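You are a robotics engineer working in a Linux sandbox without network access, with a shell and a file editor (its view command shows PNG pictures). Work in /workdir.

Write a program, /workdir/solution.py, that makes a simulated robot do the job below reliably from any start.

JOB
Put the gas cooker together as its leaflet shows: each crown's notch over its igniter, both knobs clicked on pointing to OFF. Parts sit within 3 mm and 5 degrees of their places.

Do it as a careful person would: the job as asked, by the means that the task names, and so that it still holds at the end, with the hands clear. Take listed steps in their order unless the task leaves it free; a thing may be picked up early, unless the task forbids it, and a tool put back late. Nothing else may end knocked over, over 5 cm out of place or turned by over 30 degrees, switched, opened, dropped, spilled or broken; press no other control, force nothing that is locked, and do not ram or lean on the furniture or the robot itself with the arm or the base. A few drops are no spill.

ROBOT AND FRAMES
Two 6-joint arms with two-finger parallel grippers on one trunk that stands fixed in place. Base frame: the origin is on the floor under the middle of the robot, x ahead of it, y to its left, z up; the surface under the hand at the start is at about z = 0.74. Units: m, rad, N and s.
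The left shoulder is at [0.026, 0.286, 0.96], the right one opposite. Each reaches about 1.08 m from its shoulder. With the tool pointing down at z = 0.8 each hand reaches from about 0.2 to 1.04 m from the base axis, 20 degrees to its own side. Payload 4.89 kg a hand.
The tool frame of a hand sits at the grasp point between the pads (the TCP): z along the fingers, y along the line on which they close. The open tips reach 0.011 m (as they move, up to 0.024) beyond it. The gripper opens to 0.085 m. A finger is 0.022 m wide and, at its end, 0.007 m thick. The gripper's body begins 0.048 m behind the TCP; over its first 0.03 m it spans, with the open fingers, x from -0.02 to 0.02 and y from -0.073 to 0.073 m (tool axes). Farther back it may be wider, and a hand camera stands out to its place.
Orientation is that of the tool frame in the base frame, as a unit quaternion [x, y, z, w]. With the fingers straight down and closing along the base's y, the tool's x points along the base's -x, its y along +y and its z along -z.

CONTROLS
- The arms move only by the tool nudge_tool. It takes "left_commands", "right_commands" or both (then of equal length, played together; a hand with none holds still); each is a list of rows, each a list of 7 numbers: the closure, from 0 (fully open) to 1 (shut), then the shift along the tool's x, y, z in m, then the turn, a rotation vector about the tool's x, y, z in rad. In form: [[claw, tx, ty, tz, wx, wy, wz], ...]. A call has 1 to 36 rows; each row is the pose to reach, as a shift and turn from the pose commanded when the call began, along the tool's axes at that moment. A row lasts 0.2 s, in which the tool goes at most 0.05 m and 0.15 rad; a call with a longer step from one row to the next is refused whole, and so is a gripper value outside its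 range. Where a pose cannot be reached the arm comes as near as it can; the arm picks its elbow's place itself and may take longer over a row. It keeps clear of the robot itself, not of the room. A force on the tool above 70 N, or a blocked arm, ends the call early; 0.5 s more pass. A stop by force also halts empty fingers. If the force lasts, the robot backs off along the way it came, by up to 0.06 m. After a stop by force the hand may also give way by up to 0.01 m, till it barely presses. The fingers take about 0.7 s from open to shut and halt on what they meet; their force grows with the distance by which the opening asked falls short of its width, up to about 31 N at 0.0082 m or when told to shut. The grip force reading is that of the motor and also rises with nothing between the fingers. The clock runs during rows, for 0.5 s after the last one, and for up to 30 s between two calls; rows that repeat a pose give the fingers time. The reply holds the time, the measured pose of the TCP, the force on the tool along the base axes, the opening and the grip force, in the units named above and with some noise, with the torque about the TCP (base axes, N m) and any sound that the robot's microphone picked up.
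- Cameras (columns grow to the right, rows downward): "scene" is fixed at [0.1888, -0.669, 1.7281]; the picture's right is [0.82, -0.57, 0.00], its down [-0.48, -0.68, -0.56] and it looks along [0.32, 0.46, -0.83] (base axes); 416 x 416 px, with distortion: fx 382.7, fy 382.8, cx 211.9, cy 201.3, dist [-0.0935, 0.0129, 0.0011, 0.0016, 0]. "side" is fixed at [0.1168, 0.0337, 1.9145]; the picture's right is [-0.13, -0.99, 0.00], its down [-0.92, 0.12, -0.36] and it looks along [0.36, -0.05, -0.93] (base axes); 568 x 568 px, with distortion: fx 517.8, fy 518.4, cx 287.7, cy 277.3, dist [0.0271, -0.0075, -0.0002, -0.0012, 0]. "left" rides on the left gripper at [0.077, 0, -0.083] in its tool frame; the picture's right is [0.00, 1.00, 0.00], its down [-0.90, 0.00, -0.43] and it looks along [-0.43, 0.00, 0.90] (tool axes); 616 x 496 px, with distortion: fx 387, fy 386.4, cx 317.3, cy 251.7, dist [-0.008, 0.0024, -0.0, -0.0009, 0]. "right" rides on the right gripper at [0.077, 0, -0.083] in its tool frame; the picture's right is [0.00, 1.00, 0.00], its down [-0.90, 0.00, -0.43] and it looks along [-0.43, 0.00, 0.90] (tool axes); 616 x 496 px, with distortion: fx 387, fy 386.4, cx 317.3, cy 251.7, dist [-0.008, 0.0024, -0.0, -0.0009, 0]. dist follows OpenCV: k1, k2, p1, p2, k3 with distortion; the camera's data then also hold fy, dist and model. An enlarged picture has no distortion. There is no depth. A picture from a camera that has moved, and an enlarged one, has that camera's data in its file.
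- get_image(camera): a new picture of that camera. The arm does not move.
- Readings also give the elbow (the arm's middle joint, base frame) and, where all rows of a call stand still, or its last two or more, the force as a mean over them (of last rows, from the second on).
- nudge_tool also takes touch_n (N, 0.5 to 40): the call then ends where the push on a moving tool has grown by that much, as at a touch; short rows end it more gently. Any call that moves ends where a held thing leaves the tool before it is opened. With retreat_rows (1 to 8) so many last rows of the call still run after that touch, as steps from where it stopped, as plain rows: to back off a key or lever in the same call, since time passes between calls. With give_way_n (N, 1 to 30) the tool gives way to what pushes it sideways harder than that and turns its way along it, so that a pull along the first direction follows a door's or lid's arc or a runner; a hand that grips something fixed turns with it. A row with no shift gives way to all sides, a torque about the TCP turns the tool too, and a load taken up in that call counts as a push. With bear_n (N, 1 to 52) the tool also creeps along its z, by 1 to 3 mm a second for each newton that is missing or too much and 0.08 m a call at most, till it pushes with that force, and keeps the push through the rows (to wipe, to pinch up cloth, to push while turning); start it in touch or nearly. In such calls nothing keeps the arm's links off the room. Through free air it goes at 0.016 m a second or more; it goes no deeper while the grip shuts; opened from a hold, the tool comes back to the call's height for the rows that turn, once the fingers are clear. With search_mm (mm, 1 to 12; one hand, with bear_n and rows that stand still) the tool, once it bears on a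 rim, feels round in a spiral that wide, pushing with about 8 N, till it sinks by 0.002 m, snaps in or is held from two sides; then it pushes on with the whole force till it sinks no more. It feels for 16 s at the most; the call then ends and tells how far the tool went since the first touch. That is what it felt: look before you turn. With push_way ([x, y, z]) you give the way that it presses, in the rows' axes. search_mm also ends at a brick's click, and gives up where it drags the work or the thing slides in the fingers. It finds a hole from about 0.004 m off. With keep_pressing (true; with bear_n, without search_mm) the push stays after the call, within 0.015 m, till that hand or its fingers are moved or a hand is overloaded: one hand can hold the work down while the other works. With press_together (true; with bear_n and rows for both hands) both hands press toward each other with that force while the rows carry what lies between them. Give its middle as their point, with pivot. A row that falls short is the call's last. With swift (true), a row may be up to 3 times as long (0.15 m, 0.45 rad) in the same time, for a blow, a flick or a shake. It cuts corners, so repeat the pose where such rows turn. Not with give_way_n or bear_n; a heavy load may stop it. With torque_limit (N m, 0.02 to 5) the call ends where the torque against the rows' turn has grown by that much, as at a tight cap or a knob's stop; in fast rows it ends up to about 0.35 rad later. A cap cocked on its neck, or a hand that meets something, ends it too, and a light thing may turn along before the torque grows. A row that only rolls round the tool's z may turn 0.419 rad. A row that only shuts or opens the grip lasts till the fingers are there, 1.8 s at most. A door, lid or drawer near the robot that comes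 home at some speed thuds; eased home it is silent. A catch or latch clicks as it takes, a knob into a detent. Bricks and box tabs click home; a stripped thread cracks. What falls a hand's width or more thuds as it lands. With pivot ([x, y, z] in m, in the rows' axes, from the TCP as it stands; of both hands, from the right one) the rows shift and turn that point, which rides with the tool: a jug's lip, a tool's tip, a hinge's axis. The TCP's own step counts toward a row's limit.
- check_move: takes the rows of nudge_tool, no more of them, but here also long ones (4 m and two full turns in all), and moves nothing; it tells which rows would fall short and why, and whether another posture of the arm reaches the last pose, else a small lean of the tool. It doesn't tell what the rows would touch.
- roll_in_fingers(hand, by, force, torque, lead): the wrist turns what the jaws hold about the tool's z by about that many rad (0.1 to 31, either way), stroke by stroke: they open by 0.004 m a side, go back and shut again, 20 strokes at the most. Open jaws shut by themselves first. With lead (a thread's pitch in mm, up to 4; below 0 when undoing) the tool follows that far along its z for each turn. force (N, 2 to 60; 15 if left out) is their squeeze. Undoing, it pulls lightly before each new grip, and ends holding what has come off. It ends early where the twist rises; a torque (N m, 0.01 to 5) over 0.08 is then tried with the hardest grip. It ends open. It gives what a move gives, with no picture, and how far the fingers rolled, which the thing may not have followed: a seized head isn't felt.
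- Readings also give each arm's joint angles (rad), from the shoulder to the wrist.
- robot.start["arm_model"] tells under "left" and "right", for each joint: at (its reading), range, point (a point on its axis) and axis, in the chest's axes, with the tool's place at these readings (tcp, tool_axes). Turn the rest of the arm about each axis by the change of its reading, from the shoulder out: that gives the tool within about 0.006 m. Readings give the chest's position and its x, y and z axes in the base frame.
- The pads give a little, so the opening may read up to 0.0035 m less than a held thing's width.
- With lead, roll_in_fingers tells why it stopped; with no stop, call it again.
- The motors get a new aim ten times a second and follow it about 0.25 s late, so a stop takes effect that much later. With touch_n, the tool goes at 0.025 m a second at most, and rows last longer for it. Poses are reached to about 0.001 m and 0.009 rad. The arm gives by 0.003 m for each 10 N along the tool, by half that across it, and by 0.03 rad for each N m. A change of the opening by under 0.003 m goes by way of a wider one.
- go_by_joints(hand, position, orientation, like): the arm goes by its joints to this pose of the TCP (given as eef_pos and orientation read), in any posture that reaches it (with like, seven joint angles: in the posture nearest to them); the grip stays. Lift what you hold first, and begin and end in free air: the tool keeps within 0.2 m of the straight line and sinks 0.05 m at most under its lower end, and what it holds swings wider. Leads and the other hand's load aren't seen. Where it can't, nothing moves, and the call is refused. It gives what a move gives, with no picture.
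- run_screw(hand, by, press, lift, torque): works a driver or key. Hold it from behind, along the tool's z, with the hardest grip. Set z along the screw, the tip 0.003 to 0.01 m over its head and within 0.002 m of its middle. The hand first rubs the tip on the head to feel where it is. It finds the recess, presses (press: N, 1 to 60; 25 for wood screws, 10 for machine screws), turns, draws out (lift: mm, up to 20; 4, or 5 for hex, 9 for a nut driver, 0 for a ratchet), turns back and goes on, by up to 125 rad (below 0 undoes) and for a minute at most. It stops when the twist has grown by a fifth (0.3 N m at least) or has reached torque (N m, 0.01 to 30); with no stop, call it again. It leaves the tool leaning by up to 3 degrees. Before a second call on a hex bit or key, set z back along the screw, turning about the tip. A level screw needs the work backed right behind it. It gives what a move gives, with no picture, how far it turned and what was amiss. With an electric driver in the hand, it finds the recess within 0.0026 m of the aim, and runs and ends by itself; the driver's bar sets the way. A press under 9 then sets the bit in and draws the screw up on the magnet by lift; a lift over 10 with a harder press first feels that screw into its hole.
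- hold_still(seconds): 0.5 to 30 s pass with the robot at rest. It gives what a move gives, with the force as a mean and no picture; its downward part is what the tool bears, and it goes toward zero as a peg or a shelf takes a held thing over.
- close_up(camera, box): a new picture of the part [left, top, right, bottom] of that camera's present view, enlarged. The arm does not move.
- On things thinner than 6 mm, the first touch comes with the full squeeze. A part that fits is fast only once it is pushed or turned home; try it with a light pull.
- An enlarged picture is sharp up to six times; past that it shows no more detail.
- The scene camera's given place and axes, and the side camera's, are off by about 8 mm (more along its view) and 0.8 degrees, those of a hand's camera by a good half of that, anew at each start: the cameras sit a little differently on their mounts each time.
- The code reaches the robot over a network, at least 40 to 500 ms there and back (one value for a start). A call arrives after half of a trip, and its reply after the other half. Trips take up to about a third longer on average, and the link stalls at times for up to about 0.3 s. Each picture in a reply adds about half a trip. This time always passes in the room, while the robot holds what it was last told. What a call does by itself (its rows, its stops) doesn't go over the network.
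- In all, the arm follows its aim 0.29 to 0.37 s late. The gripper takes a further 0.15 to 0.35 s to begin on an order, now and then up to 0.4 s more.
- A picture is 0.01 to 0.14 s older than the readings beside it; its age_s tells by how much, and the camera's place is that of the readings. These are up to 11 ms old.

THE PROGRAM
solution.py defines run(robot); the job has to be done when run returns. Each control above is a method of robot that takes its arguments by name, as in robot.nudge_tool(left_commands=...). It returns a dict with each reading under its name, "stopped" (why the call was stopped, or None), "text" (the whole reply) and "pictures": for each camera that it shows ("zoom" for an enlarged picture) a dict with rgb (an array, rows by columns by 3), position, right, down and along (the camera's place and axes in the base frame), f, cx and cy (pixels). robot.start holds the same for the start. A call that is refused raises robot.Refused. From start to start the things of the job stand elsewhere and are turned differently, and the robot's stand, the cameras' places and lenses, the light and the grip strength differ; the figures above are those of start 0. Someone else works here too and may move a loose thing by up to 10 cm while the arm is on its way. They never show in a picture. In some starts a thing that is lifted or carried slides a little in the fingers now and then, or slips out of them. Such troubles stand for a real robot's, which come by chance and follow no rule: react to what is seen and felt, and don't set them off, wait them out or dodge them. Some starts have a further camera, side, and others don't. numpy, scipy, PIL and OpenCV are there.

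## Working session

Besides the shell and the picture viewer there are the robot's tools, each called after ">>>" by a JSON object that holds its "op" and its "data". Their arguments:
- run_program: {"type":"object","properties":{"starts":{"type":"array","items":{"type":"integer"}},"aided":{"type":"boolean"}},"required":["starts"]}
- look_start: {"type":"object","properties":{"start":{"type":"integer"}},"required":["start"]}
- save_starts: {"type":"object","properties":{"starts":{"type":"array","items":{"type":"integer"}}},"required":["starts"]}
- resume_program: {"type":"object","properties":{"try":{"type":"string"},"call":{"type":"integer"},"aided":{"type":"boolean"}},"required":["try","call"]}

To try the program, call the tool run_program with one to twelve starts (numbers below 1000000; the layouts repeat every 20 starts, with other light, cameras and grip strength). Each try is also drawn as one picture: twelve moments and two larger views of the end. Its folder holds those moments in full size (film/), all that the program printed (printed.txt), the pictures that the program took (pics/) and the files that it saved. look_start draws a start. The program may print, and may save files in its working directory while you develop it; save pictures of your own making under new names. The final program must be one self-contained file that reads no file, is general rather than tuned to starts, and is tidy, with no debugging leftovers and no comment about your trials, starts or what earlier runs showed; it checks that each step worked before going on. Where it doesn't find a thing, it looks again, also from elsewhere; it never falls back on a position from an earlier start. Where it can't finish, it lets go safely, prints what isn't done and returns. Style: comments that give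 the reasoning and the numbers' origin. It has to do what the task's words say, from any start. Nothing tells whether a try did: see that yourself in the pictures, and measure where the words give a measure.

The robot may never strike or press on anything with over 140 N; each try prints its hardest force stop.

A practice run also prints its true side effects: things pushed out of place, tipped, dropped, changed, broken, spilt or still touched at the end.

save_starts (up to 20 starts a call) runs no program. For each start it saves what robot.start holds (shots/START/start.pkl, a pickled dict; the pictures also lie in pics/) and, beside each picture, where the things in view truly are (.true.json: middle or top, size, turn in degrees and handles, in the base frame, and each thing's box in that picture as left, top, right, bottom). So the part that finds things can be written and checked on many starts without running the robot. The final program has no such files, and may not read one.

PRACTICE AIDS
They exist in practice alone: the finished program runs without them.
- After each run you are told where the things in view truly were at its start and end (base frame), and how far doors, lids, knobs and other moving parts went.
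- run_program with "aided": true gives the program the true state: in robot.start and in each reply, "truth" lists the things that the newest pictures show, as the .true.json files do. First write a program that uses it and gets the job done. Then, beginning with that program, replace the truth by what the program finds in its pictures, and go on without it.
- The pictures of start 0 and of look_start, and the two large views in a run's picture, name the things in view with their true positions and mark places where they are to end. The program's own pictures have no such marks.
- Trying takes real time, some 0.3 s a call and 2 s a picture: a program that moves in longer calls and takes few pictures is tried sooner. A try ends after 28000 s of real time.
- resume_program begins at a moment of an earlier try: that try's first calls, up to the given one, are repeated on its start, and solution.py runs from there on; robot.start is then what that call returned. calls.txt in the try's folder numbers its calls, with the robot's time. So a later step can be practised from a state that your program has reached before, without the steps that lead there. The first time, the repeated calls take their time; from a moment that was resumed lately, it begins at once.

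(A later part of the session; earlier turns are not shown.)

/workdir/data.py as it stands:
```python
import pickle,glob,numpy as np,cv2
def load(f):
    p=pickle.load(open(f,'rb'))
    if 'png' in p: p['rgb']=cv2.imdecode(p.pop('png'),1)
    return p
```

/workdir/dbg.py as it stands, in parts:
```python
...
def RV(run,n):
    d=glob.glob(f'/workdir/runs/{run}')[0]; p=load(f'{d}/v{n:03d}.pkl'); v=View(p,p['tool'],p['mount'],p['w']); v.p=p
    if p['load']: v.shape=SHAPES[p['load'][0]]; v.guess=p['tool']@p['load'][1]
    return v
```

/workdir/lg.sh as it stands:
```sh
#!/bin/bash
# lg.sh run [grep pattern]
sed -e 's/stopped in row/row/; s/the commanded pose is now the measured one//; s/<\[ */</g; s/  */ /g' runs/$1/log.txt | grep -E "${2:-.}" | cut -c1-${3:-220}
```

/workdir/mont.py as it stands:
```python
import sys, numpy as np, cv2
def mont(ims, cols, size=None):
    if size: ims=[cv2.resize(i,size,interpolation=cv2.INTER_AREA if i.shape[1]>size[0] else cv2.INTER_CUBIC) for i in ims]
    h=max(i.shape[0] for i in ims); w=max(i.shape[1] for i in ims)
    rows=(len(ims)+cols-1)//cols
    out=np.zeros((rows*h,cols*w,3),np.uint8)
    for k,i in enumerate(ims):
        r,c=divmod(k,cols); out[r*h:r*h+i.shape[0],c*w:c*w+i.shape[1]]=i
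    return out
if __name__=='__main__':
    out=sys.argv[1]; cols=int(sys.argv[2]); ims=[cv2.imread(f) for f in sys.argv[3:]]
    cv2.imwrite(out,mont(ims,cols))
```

```bash
cd /workdir && cat src/a_geometry.py src/b_shapes.py; cat dev_flip.py dev_plan.py dev_film.py dev_stress.py
```

```text
import copy
import functools
import itertools

import cv2
import numpy as np
from scipy import ndimage, optimize
from scipy.spatial.transform import Rotation

MM = 0.001
DEG = np.pi / 180
X, Y, Z = np.eye(3)
TABLE = 0.74  # the stated height of the work surface; only a first guess, till the cooker is measured


# ---------------------------------------------------------------------------
# Poses (4 x 4 matrices) and point sets
# ---------------------------------------------------------------------------

def frame(axes=None, origin=(0, 0, 0)):
    pose = np.eye(4)
    if axes is not None:
        pose[:3, :3] = axes
    pose[:3, 3] = origin
    return pose


def shift(vector):
    return frame(None, vector)


def turn(rotation_vector):
    return frame(cv2.Rodrigues(np.asarray(rotation_vector, float))[0])


def turned(pose, rotation_vector, about=None):
    """The pose turned about a point (its own origin if none is given), in base axes."""
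    about = pose[:3, 3] if about is None else np.asarray(about)
    return shift(about) @ turn(rotation_vector) @ shift(-about) @ pose


def inverse(pose):
    return frame(pose[:3, :3].T, -pose[:3, :3].T @ pose[:3, 3])


def apply(pose, points):
    return np.asarray(points) @ pose[:3, :3].T + pose[:3, 3]


def rotation_vector(axes):
    return Rotation.from_matrix(axes).as_rotvec()


def swing(start, end):
    """The shortest rotation that takes one unit vector to another."""
    axis = np.cross(start, end)
    sine = np.linalg.norm(axis)
    angle = np.arctan2(sine, np.dot(start, end))
    return axis / sine * angle if sine > 1e-9 else X * angle


def norm(vector):
    return np.linalg.norm(vector, axis=-1)


def wrap(angle, period=2 * np.pi):
    return (angle + period / 2) % period - period / 2


def tilt_of(pose):
    return np.arccos(np.clip(pose[2, 2], -1, 1))


def yaw_of(pose):
    return np.arctan2(pose[1, 0], pose[0, 0])


def gap(pose, other):
    """The distance and the angle between two poses."""
    return norm(pose[:3, 3] - other[:3, 3]), norm(rotation_vector(pose[:3, :3].T @ other[:3, :3]))


def heading(angle):
    return np.stack([np.cos(angle), np.sin(angle), np.zeros_like(angle)], axis=-1)


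def circle(radius, z, count=48):
    return radius * heading(np.arange(count) * 2 * np.pi / count) + z * Z


def line(start, end, count):
    """Evenly spaced points between two ends given in mm."""
    return np.linspace(start, end, count) * MM


def lathe(*profile, count=48):
    """Corner points of a solid of revolution, from (radius, height) pairs in mm."""
    return np.vstack([circle(r * MM, z * MM, count) for r, z in profile])


def block(xs, ys, zs):
    """Corner points of a box, from its spans in mm."""
    return np.array(list(itertools.product(xs, ys, zs))) * MM


def rod(start, end, radius):
    """Corner points of a round wire with rounded ends, all in mm."""
    start, end = np.array(start) * MM, np.array(end) * MM
    length = norm(end - start) / MM
    ends = [(radius, 0), (0.7 * radius, -0.7 * radius), (radius, length), (0.7 * radius, length + 0.7 * radius)]
    return apply(shift(start) @ turn(swing(Z, (end - start) / norm(end - start))), lathe(*ends, count=16))


# ---------------------------------------------------------------------------
# The parts, the cooker and the gripper. All sizes (mm) were measured in
# enlarged pictures from a calibrated hand camera. A part's origin lies on its
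# axis, level with its lowest point, and its z points up when it is fitted.
# ---------------------------------------------------------------------------

class Shape:
    """What is known of one type of thing.

    hulls: convex pieces; their common outline is looked for with the edge test named by cue.
    sketch: for the rough search, a feature map's name, points that show it and points that do not.
    skeleton: rings and strokes that show whichever way up it lies.
    marks: further edges, as (points, tangents, side they are seen from, cue).
    pointer: points along the notch or stripe, which lies on x, and the step to the ground beside it.
    spigot: the radius and length (mm) of the stub on its underside.
    period: the turn about z after which it looks the same; 0 if it is round.
    solids: the pieces that a finger can hit, if it is hollow.
    """

    def __init__(self, kind, name, width, hulls, cue, sketch, skeleton=(), marks=(), pointer=None, spigot=None,
                 period=0.0, solids=None):
        self.kind, self.name, self.width, self.hulls, self.cue = kind, name, width * MM, hulls, cue
        self.feature, self.on, self.off = sketch
        self.skeleton, self.marks, self.pointer, self.spigot, self.period = skeleton, marks, pointer, spigot, period
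        self.solids = solids or hulls
        self.corners = np.vstack(hulls + ([lathe((spigot[0], 0), count=16)] if spigot else []))
        self.height = self.corners[:, 2].max()
        self.middle = Z * self.height / 2


def ring(radius, z, side=0, cue=None, count=72):
    points = circle(radius * MM, z * MM, count)
    return points, np.cross(Z, points), side, cue


def stroke(start, end, side=0, cue=None, count=8):
    return line(start, end, count), np.tile(np.subtract(end, start) * MM, (count, 1)), side, cue


def fourfold(pieces):
    return [apply(turn(Z * k * np.pi / 2), piece) for k in range(4) for piece in pieces]


def pan_shape(name, burner):
    rim, hole = burner + 26, burner + 1.6
    marks = [ring(rim, 16, 1, 'any'), ring(rim - 3.3, 16, 1, 'any'), ring(rim - 9, 3, 1, 'any'), ring(hole, 3, 1, 'any'),
             ring(rim - 7, 0, -1, 'any'), ring(hole, 0, -1, 'any')]
    sketch = 'edge', lathe((rim - 1, 16), (rim - 9, 3), (hole, 3)), lathe((rim + 8, 16), (hole + 8, 3), (hole - 8, 3))
    wall = lathe((rim - 5, 16), (rim, 16), count=24).reshape(2, 24, 3)
    solids = [lathe((rim, 3))] + [np.vstack(wall[:, [k - 1, k]]) for k in range(24)]
    return Shape('pan', name + ' drip pan', 2 * rim, [lathe((rim - 7, 0), (rim, 16))], 'any', sketch,
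                 [ring(rim, 16, count=24), ring(hole, 1.5, count=16)], marks, solids=solids)


def crown_shape(name, burner):
    hub, bore, half = burner - 8, burner - 16.7, 11.5 * DEG
    marks = [ring(burner, 24, 1, 'any'), ring(hub, 24, 1, 'hub'), ring(hub, 10, -1, 'hub'), ring(bore, 0, -1, 'any', 36)]
    for angle, span in ((half, (hub + 1.5, burner - 1.5)), (-half, (burner - 1.5, hub + 1.5))):
        ends = np.outer(span, heading(angle))
        marks += [stroke(*(ends + 24 * Z), 1, 'brass'), stroke(*(ends + 10 * Z), -1, 'brass')]
    sketch = 'brass', lathe((burner - 5, 20), (burner - 3, 20)), lathe((burner + 9, 20), (hub - 7, 24))
    pointer = line((hub + 2, 0, 24), (burner - 2, 0, 24), 5), 1.7 * half * burner * MM * Y
    return Shape('crown', name + ' crown', 2 * burner, [lathe((burner, 10), (burner, 24))], 'brass', sketch,
                 [ring(burner, 24, 1, count=20), ring(burner, 10, -1, count=20)], marks, pointer, (burner - 13.3, 10), 2 * np.pi)


def cap_shape(name, burner):
    rim, spigot = burner + 0.5, burner - 17.4
    hulls = [lathe((rim, 8), (rim, 13.5), (0.7 * rim, 15.2), (0.3 * rim, 16)), lathe((spigot - 1, 0), (spigot, 1.5), (spigot, 8))]
    # The glossy side mirrors the ground, so the face's own edge is often the clearer one.
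    marks = [ring(rim, 13.5, 1, 'any'), ring(rim, 8, -1, 'any')]
    sketch = 'dark', lathe((0.4 * rim, 14), (rim - 8, 14), (rim - 4, 14)), lathe((rim + 6, 12), (rim + 9, 12))
    return Shape('cap', name + ' cap', 2 * rim, hulls, 'dark', sketch,
                 [ring(rim, 13.5, 1, count=20), ring(rim, 8, -1, count=20)], marks, spigot=(spigot, 8))


def grid_shape():
    # A quarter of it: a side of the frame, a leg, and the two lengths of a pan support.
    wires = [((68, -68, 30), (68, 68, 30)), ((68, 68, 2), (68, 68, 30)), ((68, 0, 30), (63, 0, 52)), ((63, 0, 52), (28, 0, 52))]
    on = fourfold([line((68, -68, 30), (68, 68, 30), 24), line((63, 0, 52), (28, 0, 52), 3)])
    off = fourfold([line((x, -55, 30), (x, 55, 30), 12) for x in (57, 79)])
    skeleton = [stroke(*ends, count=count) for ends, count in zip(fourfold(wires), (6, 2, 1, 3) * 4)]
    return Shape('grid', 'grid', 142, fourfold([rod(*ends, 2.75) for ends in wires]), 'dark',
                 ('wire', np.vstack(on), np.vstack(off)), skeleton, period=np.pi / 2)


def knob_shape():
    ridge = np.vstack([block((-16.5, 16.5), (-4, 4), (15, 27)), block((-15.5, 15.5), (-5, 5), (15, 27.5))])
    marks = [stroke((3, y, 28), (13.5, y, 28), 1, 'any') for y in (-1.6, 1.6)] + [ring(18, 0, -1, 'any', 36)]
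    sketch = 'dark', lathe((10, 16), (14, 16)), lathe((26, 12), (29, 12))
    pointer = line((4, 0, 28), (13, 0, 28), 7), 3.8 * MM * Y
    return Shape('knob', 'knob', 36, [lathe((18, 0), (18, 15), (17, 16)), ridge], 'dark', sketch,
                 [ring(18, 15, 1, count=20), ring(18, 0, -1, count=20)], marks, pointer, period=2 * np.pi)


BURNER_RADIUS = {'large': 29, 'small': 23}
CROWN_RING = 14 * MM
PANS = {size: pan_shape(size, r) for size, r in BURNER_RADIUS.items()}
CROWNS = {size: crown_shape(size, r) for size, r in BURNER_RADIUS.items()}
CAPS = {size: cap_shape(size, r) for size, r in BURNER_RADIUS.items()}
GRID, KNOB = grid_shape(), knob_shape()

# The cooker's origin lies on its top plate midway between the burners; x points
# from the knobs to the burners (the way to OFF) and y to the large burner.
BURNER_AT = {'large': np.array([0, 92, 0]) * MM, 'small': np.array([0, -92, 0]) * MM}
SPINDLE_OFFSET = np.array([-123, 0, 0]) * MM
PLATE_HEIGHT = 62 * MM
BOARD = 8 * MM      # the thickness of the boards on which most parts lie
BODY = np.array([(-160, 90), (-188, 188)]) * MM
PLATE = block(*BODY / MM, (0,))
SOCKETS = np.array([at + corner for at in BURNER_AT.values() for corner in block((-68, 68), (-68, 68), (0,))])
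SOCKET = Shape('socket', 'socket', 18, [lathe((9, 0), (9, 7), count=32)], 'dark',
               ('dark', lathe((3, 5), (6, 5), count=8), lathe((18, 5), count=16)))
COOKER = Shape('cooker', 'cooker', 376, [SOCKET.corners + at for at in SOCKETS], 'dark',
               ('dark', *(np.vstack([points + at for at in SOCKETS]) for points in (SOCKET.on, SOCKET.off))), period=np.pi)

# The tool with its fingers straight down, and the hand camera's stated place (it leans 25.5 degrees toward them).
DOWN = turn(Y * np.pi)
CAMERA_LEAN = np.arcsin(0.4305)
CAMERA_ON_TOOL = shift((0.077, 0, -0.083)) @ turn(-Y * CAMERA_LEAN) @ turn(Z * np.pi / 2)
FULL_OPENING = 85 * MM


def cooker_hulls():
    """The body with its gas inlet, and all that stands on it."""
    hulls = [block(BODY[0] / MM, BODY[1] / MM, (-62, 0)), block((90, 112), (-188, 0), (-62, -25))]
    hulls += COOKER.hulls
    for size, at in BURNER_AT.items():
        radius = BURNER_RADIUS[size]
        hulls += [lathe((radius, 0), (radius, 22)) + at, lathe((2, 22), (2, 34), count=8) + at - (radius - 4.5) * MM * X,
                  lathe((8.5, 0), (4, 17), count=8) + at + SPINDLE_OFFSET]
    return hulls


def finger_reach(opening):
    """How far the tips stand beyond the TCP. The fingers swing on 57.5 mm links,
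    which gives the stated 11 mm when open and 24 mm when shut."""
    return (np.sqrt(57.5 ** 2 - (opening / MM / 2 - 5.5) ** 2) - 33) * MM


def gripper_hulls(opening):
    """Convex pieces round the fingers and their links, in the tool frame."""
    half, tip = opening / MM / 2, finger_reach(opening) / MM
    one = [block((-11, 11), (half, half + 7), (tip - 38, tip)),
           np.vstack([block((-8, 8), (half + 7, half + 13), (tip - 5,)), block((-8, 8), (half + 7, half + 17), (tip - 14, tip - 40))]),
           np.vstack([block((-14, 14), (half + 2, half + 22), (tip - 39, tip - 52)), block((-14, 14), (half + 36,), (tip - 50, tip - 60))]),
           np.vstack([block((-20, 20), (half + 2, half + 20), (tip - 46,)), block((-20, 20), (5, 70), (-85,))])]
    return one + [piece * [1, -1, 1] for piece in one]


@functools.lru_cache(64)
def hand_points(opening, later):
    """Points all over the gripper, its camera and its flange, and on the pads at a later opening, for collision checks."""
    hulls = gripper_hulls(opening) + gripper_hulls(later)[::4]
    hulls += [block((20, 105), (-30, 30), (-125, -68)), lathe((45, -85), (45, -200), count=6)]
    shares = np.linspace(0, 1, 5)[:, None, None]
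    pairs = [np.triu_indices(len(hull), 1) for hull in hulls]
    points = np.vstack([(shares * hull[a] + (1 - shares) * hull[b]).reshape(-1, 3) for hull, (a, b) in zip(hulls, pairs)])
    return np.unique(points.round(4), axis=0)


WRIST_HOUSING = lathe((20, -75), (55, -55), (75, 0), count=8)


def wrist_points(joints):
    """Points round the lower halves of the wrist joints' housings (0.06 m in radius), with some room to spare."""
    return (joints[:, None] + WRIST_HOUSING).reshape(-1, 3)


# ---- scenario: upset parts, then only recover them ----
def _upset(self, hand, shape, mode, rng):
    start = apply(hand.pose @ hand.load[1], shape.middle)
    terrain, tool = self.terrain(), hand.pose
    mid = self.middle()
    if mode == 'flip':
        at = self.free_spots(hand, GRID if shape.width < 0.07 else shape, mid + [0, 0.33 * hand.side, 0], terrain)[0][1].copy()
        at[0] = np.clip(at[0], mid[0] - 0.02, mid[0] + 0.06)
        tool = turn(Z * hand.side * -60 * DEG) @ turn(-Y * rng.uniform(112, 125) * DEG) @ turn(Z * np.pi) @ DOWN
    else:
        half = np.abs(apply(self.cooker, PLATE)[:, 1] - mid[1]).mean()
        at = mid + [rng.uniform(-0.09, 0.09), hand.side * (half + rng.uniform(0.0, 0.3 * shape.width + 0.008)), 0]
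    part = tool @ hand.load[1]
    part[:3, 3] += at - apply(part, shape.middle)
    tool = part @ inverse(hand.load[1])
    pts = np.vstack([apply(part, shape.corners), apply(tool, hand_points(0.085, 0.085))])
    if mode == 'flip':
        pts = np.vstack([pts, hand.posture(tool)[3] - 0.07 * Z])
    tool = shift(Z * (terrain.depth(pts, terrain.roomy) + rng.uniform(0.012, 0.03))) @ tool
    if mode == 'flip':
        self.travel(hand, shift([*at[:2], 1.1]) @ DOWN)
        hand.move(shift(Z * (1.1 - tool[2, 3])) @ tool, step=0.02)
        hand.move(tool)
    else:
        self.travel(hand, tool)
    hand.load = None
    hand.open_to(0.085)
    if mode == 'flip':
        hand.move(shift(Z * max(1.1 - hand.pose[2, 3], 0)) @ hand.pose)
        hand.move(shift([*at[:2], 1.1]) @ DOWN, step=0.02)
    hand.closure = 0.0
    self.leads[shape] = np.array([*at[:2], self.cooker[2, 3] - 0.03])
    return at


def _truth_of(self, hand, shape, at):
    v = self.view_of(self.hand_for(at), np.array([*at[:2], 0.77]), height=0.3)
    ts = [t for t in v.truth or [] if t['name'] == _NAMES[shape.name]]
    return min(ts, key=lambda t: norm(t['centre'] - at)) if ts else None


def _scenario(self):
    rng = np.random.default_rng(int(self.hands[0].robot.start['pictures']['left']['rgb'].mean() * 1e4))
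    self.survey({step.shape for step in self.steps}, self.find_cooker())
    names = {s.shape.name: s for s in self.steps}
    for name, mode in PLAN(rng):
        step = names[name]; shape = step.shape
        try:
            for _ in range(3):
                part, hand, views = self.find(shape, self.leads.get(shape), step.middle)
                cost, grip = least(picking_costs(hand, part.pose, fitting_grips(shape), self.terrain([part]), []))
                if cost < BLOCKED: break
                self.in_the_way = [shape]; self.advance(step)
            else:
                continue
            self.pick(hand, part, grip, views)
            at = _upset(self, hand, shape, mode, rng)
        except Trouble as trouble:
            self.recover(trouble); continue
        except Missing:
            continue
        t = _truth_of(self, hand, shape, at)
        story = [t and t['tilt']]; first = _D['n']
        note('UPSET', name, mode, t and t['centre'], t and t['tilt'])
        self.failed, self.used_spots, self.patches_tried = [], [], 0
        try:
            for k in range(7):
                self.in_the_way = self.in_the_way or [shape]
                try:
                    self.advance(step)
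                except Trouble as trouble:
                    story.append(str(trouble).split()[-4][:5] + '!')
                    self.recover(trouble); continue
                if self.in_the_way:
                    story.append('room'); continue
                t = _truth_of(self, hand, shape, self.leads[shape])
                story.append(t and t['tilt'])
                if t and t['tilt'] < 30: break
        except Missing:
            story.append('MISSING')
        self.in_the_way = []
        print('RESULT', name, mode, 'p%d' % first, story, file=_LOG, flush=True)
Job.assemble = _scenario
_recover0 = Job.recover
def _quiet_recover(self, trouble):
    global _print
    keep, _print = _print, lambda *a, **k: keep(*a, **k) if 'file' in k else None
    try: _recover0(self, trouble)
    finally: _print = keep
Job.recover = _quiet_recover
def PLAN(rng):
    return [('grid', 'flip'), ('knob', 'gap'), ('small cap', 'gap'), ('knob', 'flip'), ('large cap', 'gap'), (rng.choice(['large crown', 'small crown']), 'flip'), (rng.choice(['large drip pan', 'small drip pan']), 'flip')]


def _snap(hand, tag):
    rep = hand.robot.get_image(camera='scene')
    p = rep['pictures']['scene']
    ax = np.array([p[k] for k in ('right', 'down', 'along')]); q = ax @ (hand.pose[:3, 3] - p['position'])
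    u, v = q[:2] / q[2] * p['f'] + (p['cx'], p['cy']); h = 0.15 / q[2] * p['f']
    z = hand.robot.close_up(camera='scene', box=[int(max(u - h, 0)), int(max(v - h, 0)), int(min(u + h, 415)), int(min(v + h, 415))])
    _D['calls'] += 2; _D['snap'] = _D.get('snap', 0) + 1
    cv2.imwrite('snap%02d.png' % _D['snap'], np.asarray(z['pictures']['zoom']['rgb'])[:, :, ::-1])
    hand.look()
    note('SNAP', _D['snap'], tag, [(t['centre'], t['tilt']) for t in z.get('truth') or [] if 'grid' in t['name'] or 'knob' in t['name']])
_lg = Job.let_go
def _film_let_go(self, hand, distance=0.035):
    if distance < 0.04: return _lg(self, hand, distance)
    _snap(hand, 'down')
    hand.load = None
    hand.open_to(self.grip.opening)
    _snap(hand, 'open')
    for k in range(2):
        hand.move(hand.pose @ shift(-Z * distance / 2), step=0.015)
        _snap(hand, 'back')
    hand.closure = 0.0
Job.let_go = _film_let_go


# ---- stress: let parts fall in odd ways, then recover as after a real slip ----
_place0 = Job.place
def _stress_place(self, hand, step):
    rng = self.__dict__.setdefault('rng', np.random.default_rng(int(abs(self.robot_seed) * 1e6) % 2 ** 31))
    done = self.__dict__.setdefault('drops', [])
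    shape = step.shape
    if step in done or rng.random() > STRESS[shape.kind][0]:
        done.append(step)
        return _place0(self, hand, step)
    done.append(step)
    start = apply(hand.pose @ hand.load[1], shape.middle)
    flip = rng.random() < STRESS[shape.kind][1]
    share = rng.uniform(0.0, 0.3) if flip else rng.uniform(0.3, 1.0)
    at = start + share * (step.middle - start) + [*rng.normal(0, 0.008, 2), 0]
    terrain, tool = self.terrain(), hand.pose
    if flip:
        at[0] = np.clip(at[0], self.middle()[0] - 0.05, self.middle()[0] + 0.08)
        tool = turn(Z * hand.side * -60 * DEG) @ turn(-Y * rng.uniform(105, 130) * DEG) @ turn(Z * np.pi) @ DOWN
    part = tool @ hand.load[1]
    part[:3, 3] += at - apply(part, shape.middle)
    tool = part @ inverse(hand.load[1])
    pts = np.vstack([apply(part, shape.corners), apply(tool, hand_points(0.085, 0.085))])
    if flip:
        pts = np.vstack([pts, hand.posture(tool)[3] - 0.08 * Z])
    tool = shift(Z * (terrain.depth(pts, terrain.roomy) + rng.uniform(0.012, 0.03))) @ tool
    if flip:
        self.travel(hand, shift([*at[:2], 1.12]) @ frame(hand.pose[:3, :3]))
        hand.move(shift(Z * (1.15 - tool[2, 3])) @ tool)
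        hand.move(tool)
    else:
        self.travel(hand, tool)
    print('DROP', shape.name, 'flip' if flip else 'path', _fmt(hand.pose @ hand.load[1]), file=_LOG)
    hand.load = None
    hand.open_to(0.085)
    if flip:
        hand.move(shift(Z * max(1.15 - hand.pose[2, 3], 0)) @ hand.pose)
        hand.move(shift([*at[:2], 1.12]) @ DOWN)
    hand.closure = 0.01
    raise Dropped(shape, at)
Job.place = _stress_place
_init0 = Job.__init__
def _stress_init(self, robot):
    _init0(self, robot)
    self.robot_seed = float(robot.start['left_eef_pos'][0] + robot.start['pictures']['left']['rgb'].mean())
Job.__init__ = _stress_init
STRESS = {'pan': (0.2, 0.6), 'crown': (0.3, 0.7), 'cap': (0.35, 0.7), 'grid': (0.2, 0.6), 'knob': (0.45, 0.6)}
```

```bash
cd /workdir && cat t10.py; grep RESULT runs/019_start*/log.txt | cut -c1-200; ./lg.sh 019_start120 'pan' 200 | tail -30
```

```text
from dbg import *
run=sys.argv[1]; name=sys.argv[2]; pt=np.array(eval(sys.argv[3])); half=float(sys.argv[4])
ims=[]
for n in eval(sys.argv[5]):
    v=RV(run,n)
    if not v.sees(pt): continue
    ts=[t for t in (v.p['truth'] or []) if name in t['name'] and norm(t['centre']-pt)<0.05]
    print(n,[{k:t[k] for k in t if k not in('box','name')} for t in ts][:1])
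    im=draw(v,[],gain=1.6,crop=(pt,half,300)); cv2.putText(im,str(n),(5,20),0,.6,(0,0,255),2); ims.append(cv2.resize(im,(300,300)))
    if len(ims)==12: break
while len(ims)%4: ims.append(ims[0]*0)
cv2.imwrite('v/p1.png',np.vstack([np.hstack(ims[i:i+4]) for i in range(0,len(ims),4)]))
runs/019_start120/log.txt:RESULT grid flip p20 [177, 'out!', 176, 172, 172, 172, 180, 180]
runs/019_start120/log.txt:RESULT knob gap p78 [84, 0]
runs/019_start120/log.txt:RESULT small cap gap p90 [180, 0]
runs/019_start120/log.txt:RESULT knob flip p111 [138, 'MISSING']
runs/019_start120/log.txt:RESULT large cap gap p201 [180, 'room', 'room', 2]
runs/019_start120/log.txt:RESULT large crown flip p218 [180, 0]
runs/019_start120/log.txt:RESULT small drip pan flip p230 [180, 180, 180, 180, 180, 180, 180, 180]
runs/019_start124/log.txt:RESULT grid flip p20 [180, 172, 179, 172, 180, 179, 3]
runs/019_start124/log.txt:RESULT knob gap p77 [77, 0]
runs/019_start124/log.txt:RESULT knob flip p90 [89, 0]
runs/019_start124/log.txt:RESULT large cap gap p102 [180, 0]
runs/019_start124/log.txt:RESULT large crown flip p114 [180, 0]
runs/019_start124/log.txt:RESULT small drip pan flip p126 [0, 0]
runs/019_start129/log.txt:RESULT grid flip p20 [177, 180, 'where!', 172, 168, 167, 180, 172]
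runs/019_start129/log.txt:RESULT knob gap p80 [90, 0]
runs/019_start129/log.txt:RESULT small cap gap p91 [180, 0]
runs/019_start129/log.txt:RESULT knob flip p103 [180, 0]
runs/019_start129/log.txt:RESULT small crown flip p124 [0, 0]
runs/019_start129/log.txt:RESULT large drip pan flip p132 [21, 18]
runs/019_start132/log.txt:RESULT grid flip p20 [0, 3]
runs/019_start132/log.txt:RESULT knob gap p28 [90, 0]
runs/019_start132/log.txt:RESULT knob flip p42 [90, 'down!', 0]
runs/019_start132/log.txt:RESULT large cap gap p68 [180, 0]
runs/019_start132/log.txt:RESULT small crown flip p80 [36, 0]
runs/019_start132/log.txt:RESULT large drip pan flip p88 [7, 6]
 [704 p241] closer small drip pan 0.563 0.929 <421.3 335.6 764.2] tilt 179.5 yaw -36.4> 
 [707 p241] lay down small drip pan 10.5 <429.2 377.4 786.5] tilt 68.0 yaw -113.8> 
 [710 p241] set down small drip pan <429.9 378. 791.8] tilt 67.9 yaw -114.0> <434.3 337.7 793.8] tilt 102.9 yaw 159.4> TOUCH 
 [731 p248] made out small drip pan 0.67 <448.2 400.8 764.5] tilt 178.1 yaw 63.7> | vs truth [-0.6 -0.1 0.5] tilt 178.1/180 yaw 0.0
 [731 p248] grip small drip pan left 1.38 False <448.2 400.8 764.5] tilt 178.1 yaw 63.7> <466.3 367.9 776. ] tilt 143.2 yaw -136.2> 
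 [733 p249] closer small drip pan 0.476 0.915 <448.3 400.8 764.7] tilt 178.8 yaw 63.7> 
 [736 p249] lay down small drip pan 10.4 <429.2 377.4 786.5] tilt 68.0 yaw 115.8> 
 [739 p249] set down small drip pan <429.5 378. 790.3] tilt 68.1 yaw 115.5> <433.2 337.9 792.7] tilt 103.1 yaw 159.1> TOUCH 
 [760 p256] made out small drip pan 0.651 <432.4 375.9 765.4] tilt 178.8 yaw -96.3> | vs truth [-0.5 -1. 1.4] tilt 178.8/180 yaw 0.0
 [760 p256] grip small drip pan left 1.22 False <432.4 375.9 765.4] tilt 178.8 yaw -96.3> <450.6 343.1 776.9] tilt 143.8 yaw -136.3> 
 [762 p257] closer small drip pan 0.621 0.956 <432.6 375.9 764.6] tilt 179.7 yaw -96.3> 
 [765 p257] lay down small drip pan 10.4 <429.2 377.4 786.5] tilt 68.0 yaw -85.9> 
 [768 p257] set down small drip pan <429.6 376.9 789.8] tilt 67.9 yaw -86.1> <433.8 336.7 792.3] tilt 102.9 yaw 160.1> TOUCH 
 [789 p264] made out small drip pan 0.668 <434.1 369.8 764.5] tilt 178.6 yaw 1.8> | vs truth [-0.7 -0.1 0.6] tilt 178.6/180 yaw 0.0
 [789 p264] grip small drip pan left 1.34 False <434.1 369.8 764.5] tilt 178.6 yaw 1.8> <451.2 336.4 776.3] tilt 143.7 yaw -137.9> 
 [791 p265] closer small drip pan 0.548 0.922 <434.4 369.8 764.4] tilt 179.3 yaw 1.8> 
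 [794 p265] lay down small drip pan 10.4 <429.2 377.4 786.5] tilt 68.0 yaw -134.1> 
 [797 p265] set down small drip pan <428.9 378.2 789.1] tilt 68.0 yaw -133.9> <432.4 338.3 792.3] tilt 103.0 yaw 159.6> TOUCH 
 [818 p272] made out small drip pan 0.643 <436.1 379.1 763.8] tilt 178.1 yaw 69.0> | vs truth [ 0.3 0.2 -0.2] tilt 178.1/180 yaw 0.0
 [818 p272] grip small drip pan left 1.49 False <436.1 379.1 763.8] tilt 178.1 yaw 69.0> <457. 348.2 775.9] tilt 143.4 yaw -130.2> 
 [820 p273] closer small drip pan 0.589 0.904 <436.3 379.1 764.2] tilt 179.4 yaw 69.0> 
 [823 p273] lay down small drip pan 10.4 <429.2 377.4 786.5] tilt 68.0 yaw 115.8> 
 [826 p273] set down small drip pan <427.8 377. 789.5] tilt 67.8 yaw 115.9> <432.1 336.8 792. ] tilt 102.8 yaw 160.5> TOUCH 
 [847 p280] made out small drip pan 0.659 <437.6 381.9 764.1] tilt 178.4 yaw -13.9> | vs truth [-0.2 0. 0.1] tilt 178.4/180 yaw 0.0
 [847 p280] grip small drip pan left 1.43 False <437.6 381.9 764.1] tilt 178.4 yaw -13.9> <457. 349.9 775.9] tilt 143.4 yaw -133.5> 
 [849 p281] closer small drip pan 0.593 0.919 <437.8 381.9 764.4] tilt 179.7 yaw -13.8> 
 [852 p281] lay down small drip pan 10.4 <429.2 377.4 786.6] tilt 68.0 yaw -122.2> 
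 [855 p281] set down small drip pan <429.3 377.3 789.3] tilt 68.0 yaw -122.6> <433.5 337. 792.7] tilt 103.0 yaw 159.7> TOUCH 
RESULT small drip pan flip p230 [180, 180, 180, 180, 180, 180, 180, 180]
Not done: large drip pan, small drip pan, large crown, small crown, large cap, small cap, grid of the large burner, grid of the small burner, knob of the large burner, knob of the small burner.
```

```bash
cd /workdir && cat src/d_find.py
```

```text
# ---------------------------------------------------------------------------
# Finding things
# ---------------------------------------------------------------------------

def sweep(shape, views, level, count):
    """The likeliest places of a thing standing upright at a level: a list of (score, pose)."""
    cell = 2 * MM if shape.width < 0.2 else 4 * MM
    height = level + np.median(shape.on[:, 2])
    corners = np.vstack([view.eye + np.clip(view.on_level(view.size * [(0, 0), (0, 1), (1, 0), (1, 1)], height) - view.eye, -0.4, 0.4)
                         for view in views])
    xs, ys = (np.arange(corners[:, k].min(), corners[:, k].max(), cell) for k in (0, 1))
    ground = xs[None, :, None] * X + ys[:, None, None] * Y + height * Z
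    total = sights = np.zeros(ground.shape[:2], np.float32)
    for view in views:
        pixels = view.project(ground).astype(np.float32)
        soft = cv2.GaussianBlur(view.feature(shape.feature), (0, 0), 0.7 * cell * view.focal[0] / max(view.eye[2] - height, 0.1))
        seen = view.lookup(view.blocked, pixels) == 0
        total, sights = total + cv2.remap(soft, pixels, None, cv2.INTER_LINEAR) * seen, sights + seen
    plan = total / np.maximum(sights, 1)
    # Turning steps that move the outermost point by about 6 mm.
    turns = [0.0] if shape.period in (0, 2 * np.pi) else np.arange(0, shape.period, 12 * MM / shape.width)
    half = int(norm(shape.off[:, :2]).max() / cell) + 2
    scores = []
    for angle in turns:
        kernel = np.zeros((2 * half + 1,) * 2, np.float32)
        for points, sign in ((shape.on, 1), (shape.off, -1)):
            at = np.round(apply(turn(Z * angle), points) / cell).astype(int) + half
            np.add.at(kernel, (at[:, 1], at[:, 0]), sign / len(points))
        scores.append(cv2.filter2D(plan, -1, kernel, borderType=cv2.BORDER_CONSTANT))
    best, which = np.max(scores, axis=0), np.argmax(scores, axis=0)
    found = []
    for _ in range(count):
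        row, column = np.unravel_index(best.argmax(), best.shape)
        found.append((best[row, column], shift([*ground[row, column, :2], level]) @ turn(Z * turns[which[row, column]])))
        cv2.circle(best, (int(column), int(row)), int(0.3 * shape.width / cell), -1, -1)
    return found


def point_the_way(shape, pose, views):
    """Turn a crown or knob so that x runs along its notch or stripe; also give how clearly that shows."""
    points, aside = shape.pointer
    if pose[2, 2] < 0 and shape.kind == 'crown':
        points = points - CROWN_RING * Z
    angles = np.arange(0, 2 * np.pi, 3 * DEG)
    turns = Rotation.from_rotvec(angles[:, None] * Z).as_matrix()
    total, count = np.zeros(len(angles)), np.zeros(len(angles))
    for view in views:
        values, seen = [], True
        for offset in (0, -1, 1):
            places = apply(pose, np.einsum('aij,pj->api', turns, points + offset * aside))
            colours = view.colours(places)
            # The stripe is lighter than the ridge beside it; the notch is less yellow than the ring.
            signal = lightness(colours) if shape.kind == 'knob' else 1 / (4 + brassiness(colours) * lightness(colours))
            values.append(np.log(signal + 8 * (shape.kind == 'knob')))
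            seen = seen & view.sees(places)
        contrast = np.clip(values[0] - np.maximum(values[1], values[2]), -1, 1.5)
        total += (contrast * seen).mean(axis=1)
        count += seen.mean(axis=1)
    clarity = ndimage.gaussian_filter1d(total / np.maximum(count, 0.7), 1.5, mode='wrap')
    return pose @ turn(Z * angles[clarity.argmax()]), clarity.max()


def support(shape, pose, views):
    """How well the views together bear a pose out (0 to 1), and how many whole sights of it that rests on."""
    found = np.array([agreement(shape, pose, view) for view in views])
    return (found[:, 0] @ found[:, 1]) / max(found[:, 1].sum(), 0.3), found[:, 1].sum()


def settle(shape, pose, views, reach=6, prior=FREE):
    """Fit a thing from a guess within about reach (mm); give its support and pose."""
    reaches = [r for r in (9, 6, 4, 3, 2) if r <= reach]
    pose = fit(shape, pose, views, reaches, prior)
    if shape.pointer:
        pointed, clarity = point_the_way(shape, pose, views)
        if clarity > 0.25 and (reach > 3 or pointed[:3, 0] @ pose[:3, 0] < np.cos(10 * DEG)):
            pose = pointed
    pose = fit(shape, pose, views, (2, 1.5, 1, 0.7, 0.7), prior)
    return support(shape, pose, views)[0], pose


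def examine(shape, guess, views):
    """Fit a thing found by the rough search, both level and tipped; give its support and pose."""
    level = settle(shape, guess, views, 6, LEVEL)
    trials = [settle(shape, level[1], views, 4, FREE)]
    if 0.25 < max(level[0], trials[0][0]) < 0.6 and shape.width < 0.07:
        centre = apply(level[1], shape.middle)
        trials += [settle(shape, turned(level[1], axis * 28 * DEG, centre), views, 4, FREE)
                   for axis in heading(np.arange(5) * 72 * DEG)]
    tipped = max(trials, key=lambda trial: trial[0])
    # A shadow's edge can pass for a small tilt, so a tilt has to be clearly the better account.
    return tipped if tipped[0] > level[0] + (0.1 if shape.kind == 'cap' else 0.03) else level


def sight_sockets(cooker, view, reach):
    """The sockets that show clearly: their middles on the cooker, and in the picture."""
    points, pixels = [], []
    for at in SOCKETS:
        pose = cooker @ shift(at)
        if not view.sees(apply(pose, SOCKET.middle)):
            continue
        pose = fit(SOCKET, pose, [view], [r for r in (9, 6, 4, 2, 1, 1) if r <= reach], SIDEWAYS)
        match, share = agreement(SOCKET, pose, view)
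        if match > 0.55 and share > 0.75:
            points.append(at + SOCKET.middle)
            pixels.append(view.project(apply(pose, SOCKET.middle)))
    return np.reshape(points, (-1, 3)), np.reshape(pixels, (-1, 2))


def calibrate(cooker, views):
    """Find a hand camera's true mount together with the cooker's pose, from the sockets seen in several views.

    Gives the mount, the cooker's pose and the mean miss in pixels (None if too few sockets show).
    """
    def unpack(values):
        return shift(values[:3]) @ turn(values[3:6]), shift(values[6:9]) @ turned(cooker, Z * values[9])

    def misses(values):
        mount, pose = unpack(values)
        rows = [view.project(apply(pose, points), view.nominal @ mount) - pixels
                for view, (points, pixels) in zip(views, sights)]
        # The mount is stated to be off by about 5 mm and half a degree; a miss is about 0.3 px.
        return np.concatenate([np.concatenate(rows).ravel(), 0.3 * values[:3] / 0.005, 0.3 * values[3:6] / 0.01])

    values = np.zeros(10)
    for reach in (9, 4, 2):
        sights = [sight_sockets(unpack(values)[1], view, reach) for view in views]
        if sum(len(points) >= 3 for points, _ in sights) < 3:
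            return np.eye(4), cooker, None
        values = optimize.least_squares(misses, values, loss='soft_l1', f_scale=0.5, x_scale=0.01).x
        for view in views:
            view.set_mount(unpack(values)[0])
    return *unpack(values), np.abs(misses(values)[:-6]).mean()


def face_cooker(cooker, views):
    """The sockets look the same after half a turn; the brass spindles tell which side is the front."""
    def brass_on_spindles(pose):
        spindles = apply(pose, [at + SPINDLE_OFFSET + Z * z * MM for at in BURNER_AT.values() for z in (8, 11, 14)])
        return sum((view.lookup(view.feature('brass'), view.project(spindles)) * view.sees(spindles)).sum() for view in views)
    return max((cooker, cooker @ turn(Z * np.pi)), key=brass_on_spindles)


def over_cooker(cooker, points, margin=0.0):
    x, y, _ = apply(inverse(cooker), points).T
    return (x > BODY[0][0] - margin) & (x < BODY[0][1] + margin) & (np.abs(y) < BODY[1][1] + margin)


def belief(shape, pose, views, cooker):
    """How sure it is (0 to 1) that this part lies there: by its edges, its pointer and its height."""
    match, sights = support(shape, pose, views)
    if shape.kind == 'knob' and pose[2, 2] < 0.4:
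        match *= 0.9    # its stripe is turned away, and can vouch for nothing
    elif shape.pointer:
        match *= np.clip(0.5 + point_the_way(shape, pose, views)[1], 0.5, 1)
    lowest = apply(pose, shape.corners)[:, 2].min() - cooker[2, 3]
    highest_rest = 0.06 if over_cooker(cooker, pose[:3, 3], shape.width / 2) else 0.02 - PLATE_HEIGHT
    lowest_rest = 0 if over_cooker(cooker, pose[:3, 3], -shape.width / 2) else -PLATE_HEIGHT
    astray = max(lowest - highest_rest, lowest_rest - lowest, 0)
    return match * min(0.5 + 0.4 * sights, 1) * np.exp(-(astray / 0.015) ** 2)


def candidates(shape, views, cooker, near=None, within=np.inf):
    """Places where a part may lie, on the table or on the cooker: a list of (belief, pose), best first.

    A tipped part fits an upright model badly, so a clear mark in the rough search also counts for a little.
    """
    seeds = []
    for view in views:
        for level, on_top in ((5 * MM - PLATE_HEIGHT, False), (8 * MM, True)):
            seeds += [(score, pose) for score, pose in sweep(shape, [view], cooker[2, 3] + level, 6)
                      if over_cooker(cooker, pose[:3, 3], 0.02 if on_top else 0) == on_top
                      and (near is None or norm(pose[:2, 3] - near[:2]) < within)]
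    seeds.sort(key=lambda seed: -seed[0])
    tried, found = [], []
    for score, guess in seeds:
        if score < max(0.5 * seeds[0][0], 0.08) or len(tried) >= 12:
            break
        if any(norm(guess[:3, 3] - place) < 0.012 for place in tried):
            continue
        tried.append(guess[:3, 3])
        seeing = [view for view in views if view.sees(apply(guess, shape.on)).mean() > 0.5]
        seeing = sorted(seeing, key=lambda view: norm(view.eye - guess[:3, 3]))[:3]
        if seeing:
            pose = examine(shape, guess, seeing)[1]
            found.append(max((belief(shape, pose, seeing, cooker), pose), (0.2 + 0.2 * score, guess), key=lambda option: option[0]))
    found.sort(key=lambda candidate: -candidate[0])
    return [(sure, pose) for k, (sure, pose) in enumerate(found)
            if all(norm(pose[:2, 3] - better[:2, 3]) > shape.width / 3 for _, better in found[:k])]


def skeleton_fit(shape, axes, middles, views, fields):
    """For many poses at once: how well a part's skeleton runs along the edges in the views' edge fields."""
    points, tangents = (np.vstack([mark[k] for mark in shape.skeleton]).astype(np.float32) for k in (0, 1))
    sides = np.concatenate([np.full(len(mark[0]), mark[2]) for mark in shape.skeleton])
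    total = weight = 0
    for view, field in zip(views, fields):
        local_axes = (view.pose[:3, :3].T @ axes).astype(np.float32)
        origins = view.local(middles).astype(np.float32)
        at = local_axes @ (points - shape.middle).astype(np.float32).T + origins[..., None]
        along = local_axes @ tangents.T
        flat = at[:, :2] / np.maximum(at[:, 2:], 0.02)
        dx, dy = (along[:, :2] - flat * along[:, 2:]).transpose(1, 0, 2)
        found = cv2.remap(field, *(flat[:, k] * np.float32(view.focal[k]) + np.float32(view.centre[k]) for k in (0, 1)),
                          cv2.INTER_NEAREST)
        match = (found[..., 0] * (dy * dy - dx * dx) - found[..., 1] * 2 * dx * dy) / (dx * dx + dy * dy + 1e-12)
        # A drum's edge is on the outline where just one of the two faces that meet there is in sight.
        eyes = shape.middle - np.einsum('nij,ni->nj', local_axes, origins)
        end_shows = sides * (eyes[:, 2:] - points[:, 2]) > 0
        wall_shows = eyes[:, :2] @ points[:, :2].T > (points[:, :2] ** 2).sum(axis=1)
        shows = (sides == 0) | (end_shows != wall_shows)
        total, weight = total + (np.clip(match, 0, 1) * shows).sum(axis=1), weight + shows.sum(axis=1)
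    return total / np.maximum(weight, 1)


def tumble(shape, point, views, terrain, count=30000, keep=120, brood=24):
    """The likeliest poses of a part that lies anyhow near a point.

    Many poses are strewn there, resting about on the terrain; the best are then
    jiggled, less and less, while the edges they are matched with get sharper.
    """
    dice = np.random.default_rng(0)
    tilts = np.where(dice.random(count) < 0.6, dice.uniform(0, 45 * DEG, count), np.arccos(dice.uniform(-1, 1, count)))
    tilts = np.where(dice.random(count) < 0.2, np.pi - tilts, tilts)
    spins = dice.uniform(0, 2 * np.pi, (2, count))
    axes = Rotation.from_euler('zxz', np.column_stack([spins[0], tilts, spins[1]])).as_matrix()
    middles = point + dice.normal(0, max(0.015, shape.width / 4.5), (count, 3))
    feet = np.einsum('nij,pj->npi', axes, np.vstack([mark[0] for mark in shape.skeleton]) - shape.middle) + middles[:, None]
    middles[:, 2] += terrain.depth(feet, terrain.tight) + dice.uniform(-10 * MM, 20 * MM, count)
    for share in (1, 0.7, 0.5, 0.35):
        blur = share * np.clip(shape.width / 20, 4 * MM, 7 * MM)
        fields = [view.edge_field(shape.feature, blur * view.scale(point)) for view in views]
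        if len(axes) > keep:
            best = np.argsort(-skeleton_fit(shape, axes, middles, views, fields))[:keep]
            axes, middles = axes[best], middles[best]
        for _ in range(2):
            sizes = np.linspace(0, blur, brood)[:, None, None]
            jolts = (sizes * dice.normal(0, 2.4 / shape.width, (brood, keep, 3))).reshape(-1, 3)
            axes = Rotation.from_rotvec(jolts).as_matrix() @ np.tile(axes, (brood, 1, 1))
            middles = (middles + sizes * dice.normal(0, (0.8, 0.8, 2), (brood, keep, 3))).reshape(-1, 3)
            scores = skeleton_fit(shape, axes, middles, views, fields).reshape(brood, keep)
            best = scores.argmax(axis=0) * keep + np.arange(keep)
            axes, middles = axes[best], middles[best]
    distinct = []
    for k in np.argsort(-scores.max(axis=0)):
        if all(norm(middles[k] - middles[j]) > 0.01 or abs(axes[k, :, 2] @ axes[j, :, 2]) < np.cos(15 * DEG) for j in distinct):
            distinct.append(k)
    return [frame(axes[k], middles[k]) @ shift(-shape.middle) for k in distinct[:8]]


def flipped(shape, pose):
    """The pose in which a part shows nearly the same outline, but lies the other way up."""
    return pose @ turned(np.eye(4), X * np.pi, Z * np.median(np.vstack([mark[0] for mark in shape.skeleton])[:, 2]))


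def spigot_shows(shape, pose, views):
    """Whether a cap or crown that is taken to lie face down has the ring of shade at its spigot's wall."""
    radius, length = shape.spigot
    depths = []
    for view in views:
        end, face, *wall = (np.log(8 + view.colours(apply(pose, circle((radius + out) * MM, share * length * MM, 36))).mean(axis=-1))
                            for out, share in ((-2, 0), (4.5, 1), (0.3, 0.4), (0.3, 0.7), (1, 1)))
        depths.append(np.clip(np.minimum(end, face) - np.min(wall, axis=0), 0, 0.4).mean())
    # The wall is darker than the faces beside it by a tenth or more; a plain face varies by a fiftieth.
    return np.mean(depths) > 0.06


def make_out(shape, guess, views, cooker, terrain):
    """Fit a part near a rough guess, whichever way up it lies: (belief, pose)."""
    middle = apply(guess, shape.middle)
    pose = examine(shape, shift(middle - shape.middle) @ turn(Z * yaw_of(guess)), views)[1]
    sure = belief(shape, pose, views, cooker)
    if sure < 0.65:
        # The skeleton leaves open which way up it is, and how a knob's ridge runs.
        spins = np.arange(4 if shape.kind == 'knob' else 1) * np.pi / 4
        poses = [settle(shape, way @ turn(Z * spin), views, 4)[1] for rough in tumble(shape, middle, views, terrain)
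                 for way in (rough, flipped(shape, rough)) for spin in spins]
        # Among so many, one may beat the plain account by chance, hence the handicap.
        sure, pose = max([(sure, pose)] + [(belief(shape, other, views, cooker) - 0.04, other) for other in poses],
                         key=lambda option: option[0])
    if shape.spigot and abs(pose[2, 2]) > 0.5:
        face_down = pose[2, 2] < 0
        if spigot_shows(shape, pose if face_down else flipped(shape, pose), views) != face_down:
            pose = settle(shape, flipped(shape, pose), views, 4)[1]
    return sure, pose


def clear_mark(shape, point, views, cooker):
    """How clearly (0 to 1) a patch of a part's colour and size shows on the table near a point, and its pose."""
    marks = sweep(shape, views, cooker[2, 3] - PLATE_HEIGHT + 5 * MM, 8)
    return next(((score, pose) for score, pose in marks
                 if norm(pose[:2, 3] - point[:2]) < shape.width / 2 and not over_cooker(cooker, pose[:3, 3])), (0.0, None))


def find_boards(views, middle):
    """The corners of the blue boards that lie on the table round the cooker's middle."""
    cell, corner = 3 * MM, middle - [0.3, 0.7, PLATE_HEIGHT - BOARD]
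    ground = corner + cell * (np.arange(200)[None, :, None] * X + np.arange(467)[:, None, None] * Y)
    votes = 0
    for view in views:
        colours = view.colours(ground)
        # This is 0.25 or more on a board and under 0.1 on the table, whatever the colour cast.
        blue = (colours[..., 2] - colours[..., 0]) / (colours.max(axis=-1) + 12) > 0.17
        # From some places the cooker or a part hides a spot, so a vote for counts double.
        votes = votes + view.sees(ground) * np.where(blue, 2, -1)
    patches = cv2.morphologyEx((votes > 0).astype(np.uint8), cv2.MORPH_OPEN, np.ones((5, 5), np.uint8))
    outlines = cv2.findContours(patches, cv2.RETR_EXTERNAL, cv2.CHAIN_APPROX_SIMPLE)[0]
    return [corner + cell * np.column_stack([cv2.boxPoints(cv2.minAreaRect(outline)), np.zeros(4)])
            for outline in outlines if cv2.contourArea(outline) * cell ** 2 > 0.02]
```

```bash
cd /workdir && cat dbg.py | head -70; cat > t23.py <<'E'
from dbg import *
run=sys.argv[1]; ims=[]
for n in eval(sys.argv[2]):
    v=RV(run,n); im=np.clip(v.rgb[:,:,::-1].astype(float)*1.3,0,255).astype(np.uint8).copy() if hasattr(v,'rgb') else None
    im=cv2.resize(im,(400,322)); cv2.putText(im,str(n),(5,20),0,.6,(0,0,255),2); ims.append(im)
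while len(ims)%4: ims.append(ims[0]*0)
cv2.imwrite('v/p1.png',np.vstack([np.hstack(ims[i:i+4]) for i in range(0,len(ims),4)]))
E
python3 t23.py 019_start120 "[273,274,275,276,277,282,283,284]"
```

```text
import glob,pickle,numpy as np,cv2,time,sys
from mont import mont
from data import load
import os
_src=''.join(open(f).read() for f in sorted(glob.glob('/workdir/src/*.py')))
_src+='\ndef note(*a,**k): pass\n'
if open('/workdir/built.py').read()!=_src: open('/workdir/built.py','w').write(_src)
from built import *
np.set_printoptions(precision=4,suppress=True,linewidth=170)
CAMT=frame(np.array([[0,1,0],[-.9026,0,-.4305],[-.4305,0,.9026]]).T,[0.077,0,-0.083]); CAMT[:3,:3]=Rotation.from_matrix(CAMT[:3,:3]).as_matrix()
def old_view(p,mount,w):
    ax=np.column_stack([p[k] for k in('right','down','along')])
    return View(p,frame(Rotation.from_matrix(ax).as_matrix(),p['position'])@inverse(CAMERA_ON_TOOL),mount,w)
def mnt(he): return shift(he[:3])@turn(he[3:])
def draw(view,items,zoom=1,crop=None,gain=1.0,mask=False):
    im=np.clip(255*(view.rgb/255)**(1/gain),0,255).astype(np.uint8)[:,:,::-1].copy()
    if mask: im[view.hidden>0]=im[view.hidden>0]//2+np.uint8([60,0,60])
    o=np.zeros(2)
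    if crop is not None:
        c=view.project(crop[0]); h=int(crop[1]*view.scale(crop[0])); o=np.round(c-h).astype(int)
        im=cv2.warpAffine(im,np.float32([[1,0,-o[0]],[0,1,-o[1]]]),(2*h,2*h)); zoom=crop[2]/(2*h)
    im=cv2.resize(im,None,fx=zoom,fy=zoom,interpolation=cv2.INTER_CUBIC)
    for shape,pose in items:
        for cue,P,n in contours(shape,pose,view)[0]:
            for q in (view.project(P)-o+.5)*zoom-.5: cv2.circle(im,tuple(np.round(q*4).astype(int)),3,(0,0,255),-1,cv2.LINE_AA,2)
        if shape.kind in('crown','knob'):
            a=(view.project(apply(pose,[[0,0,shape.height],[shape.width/2,0,shape.height]]))-o+.5)*zoom-.5
            cv2.line(im,tuple(a[0].astype(int)),tuple(a[1].astype(int)),(0,255,0),1)
    return im
SHAPES={s.name:s for s in [*PANS.values(),*CROWNS.values(),*CAPS.values(),GRID,KNOB]}
def RV(run,n):
    d=glob.glob(f'/workdir/runs/{run}')[0]; p=load(f'{d}/v{n:03d}.pkl'); v=View(p,p['tool'],p['mount'],p['w']); v.p=p
    if p['load']: v.shape=SHAPES[p['load'][0]]; v.guess=p['tool']@p['load'][1]
    return v
```

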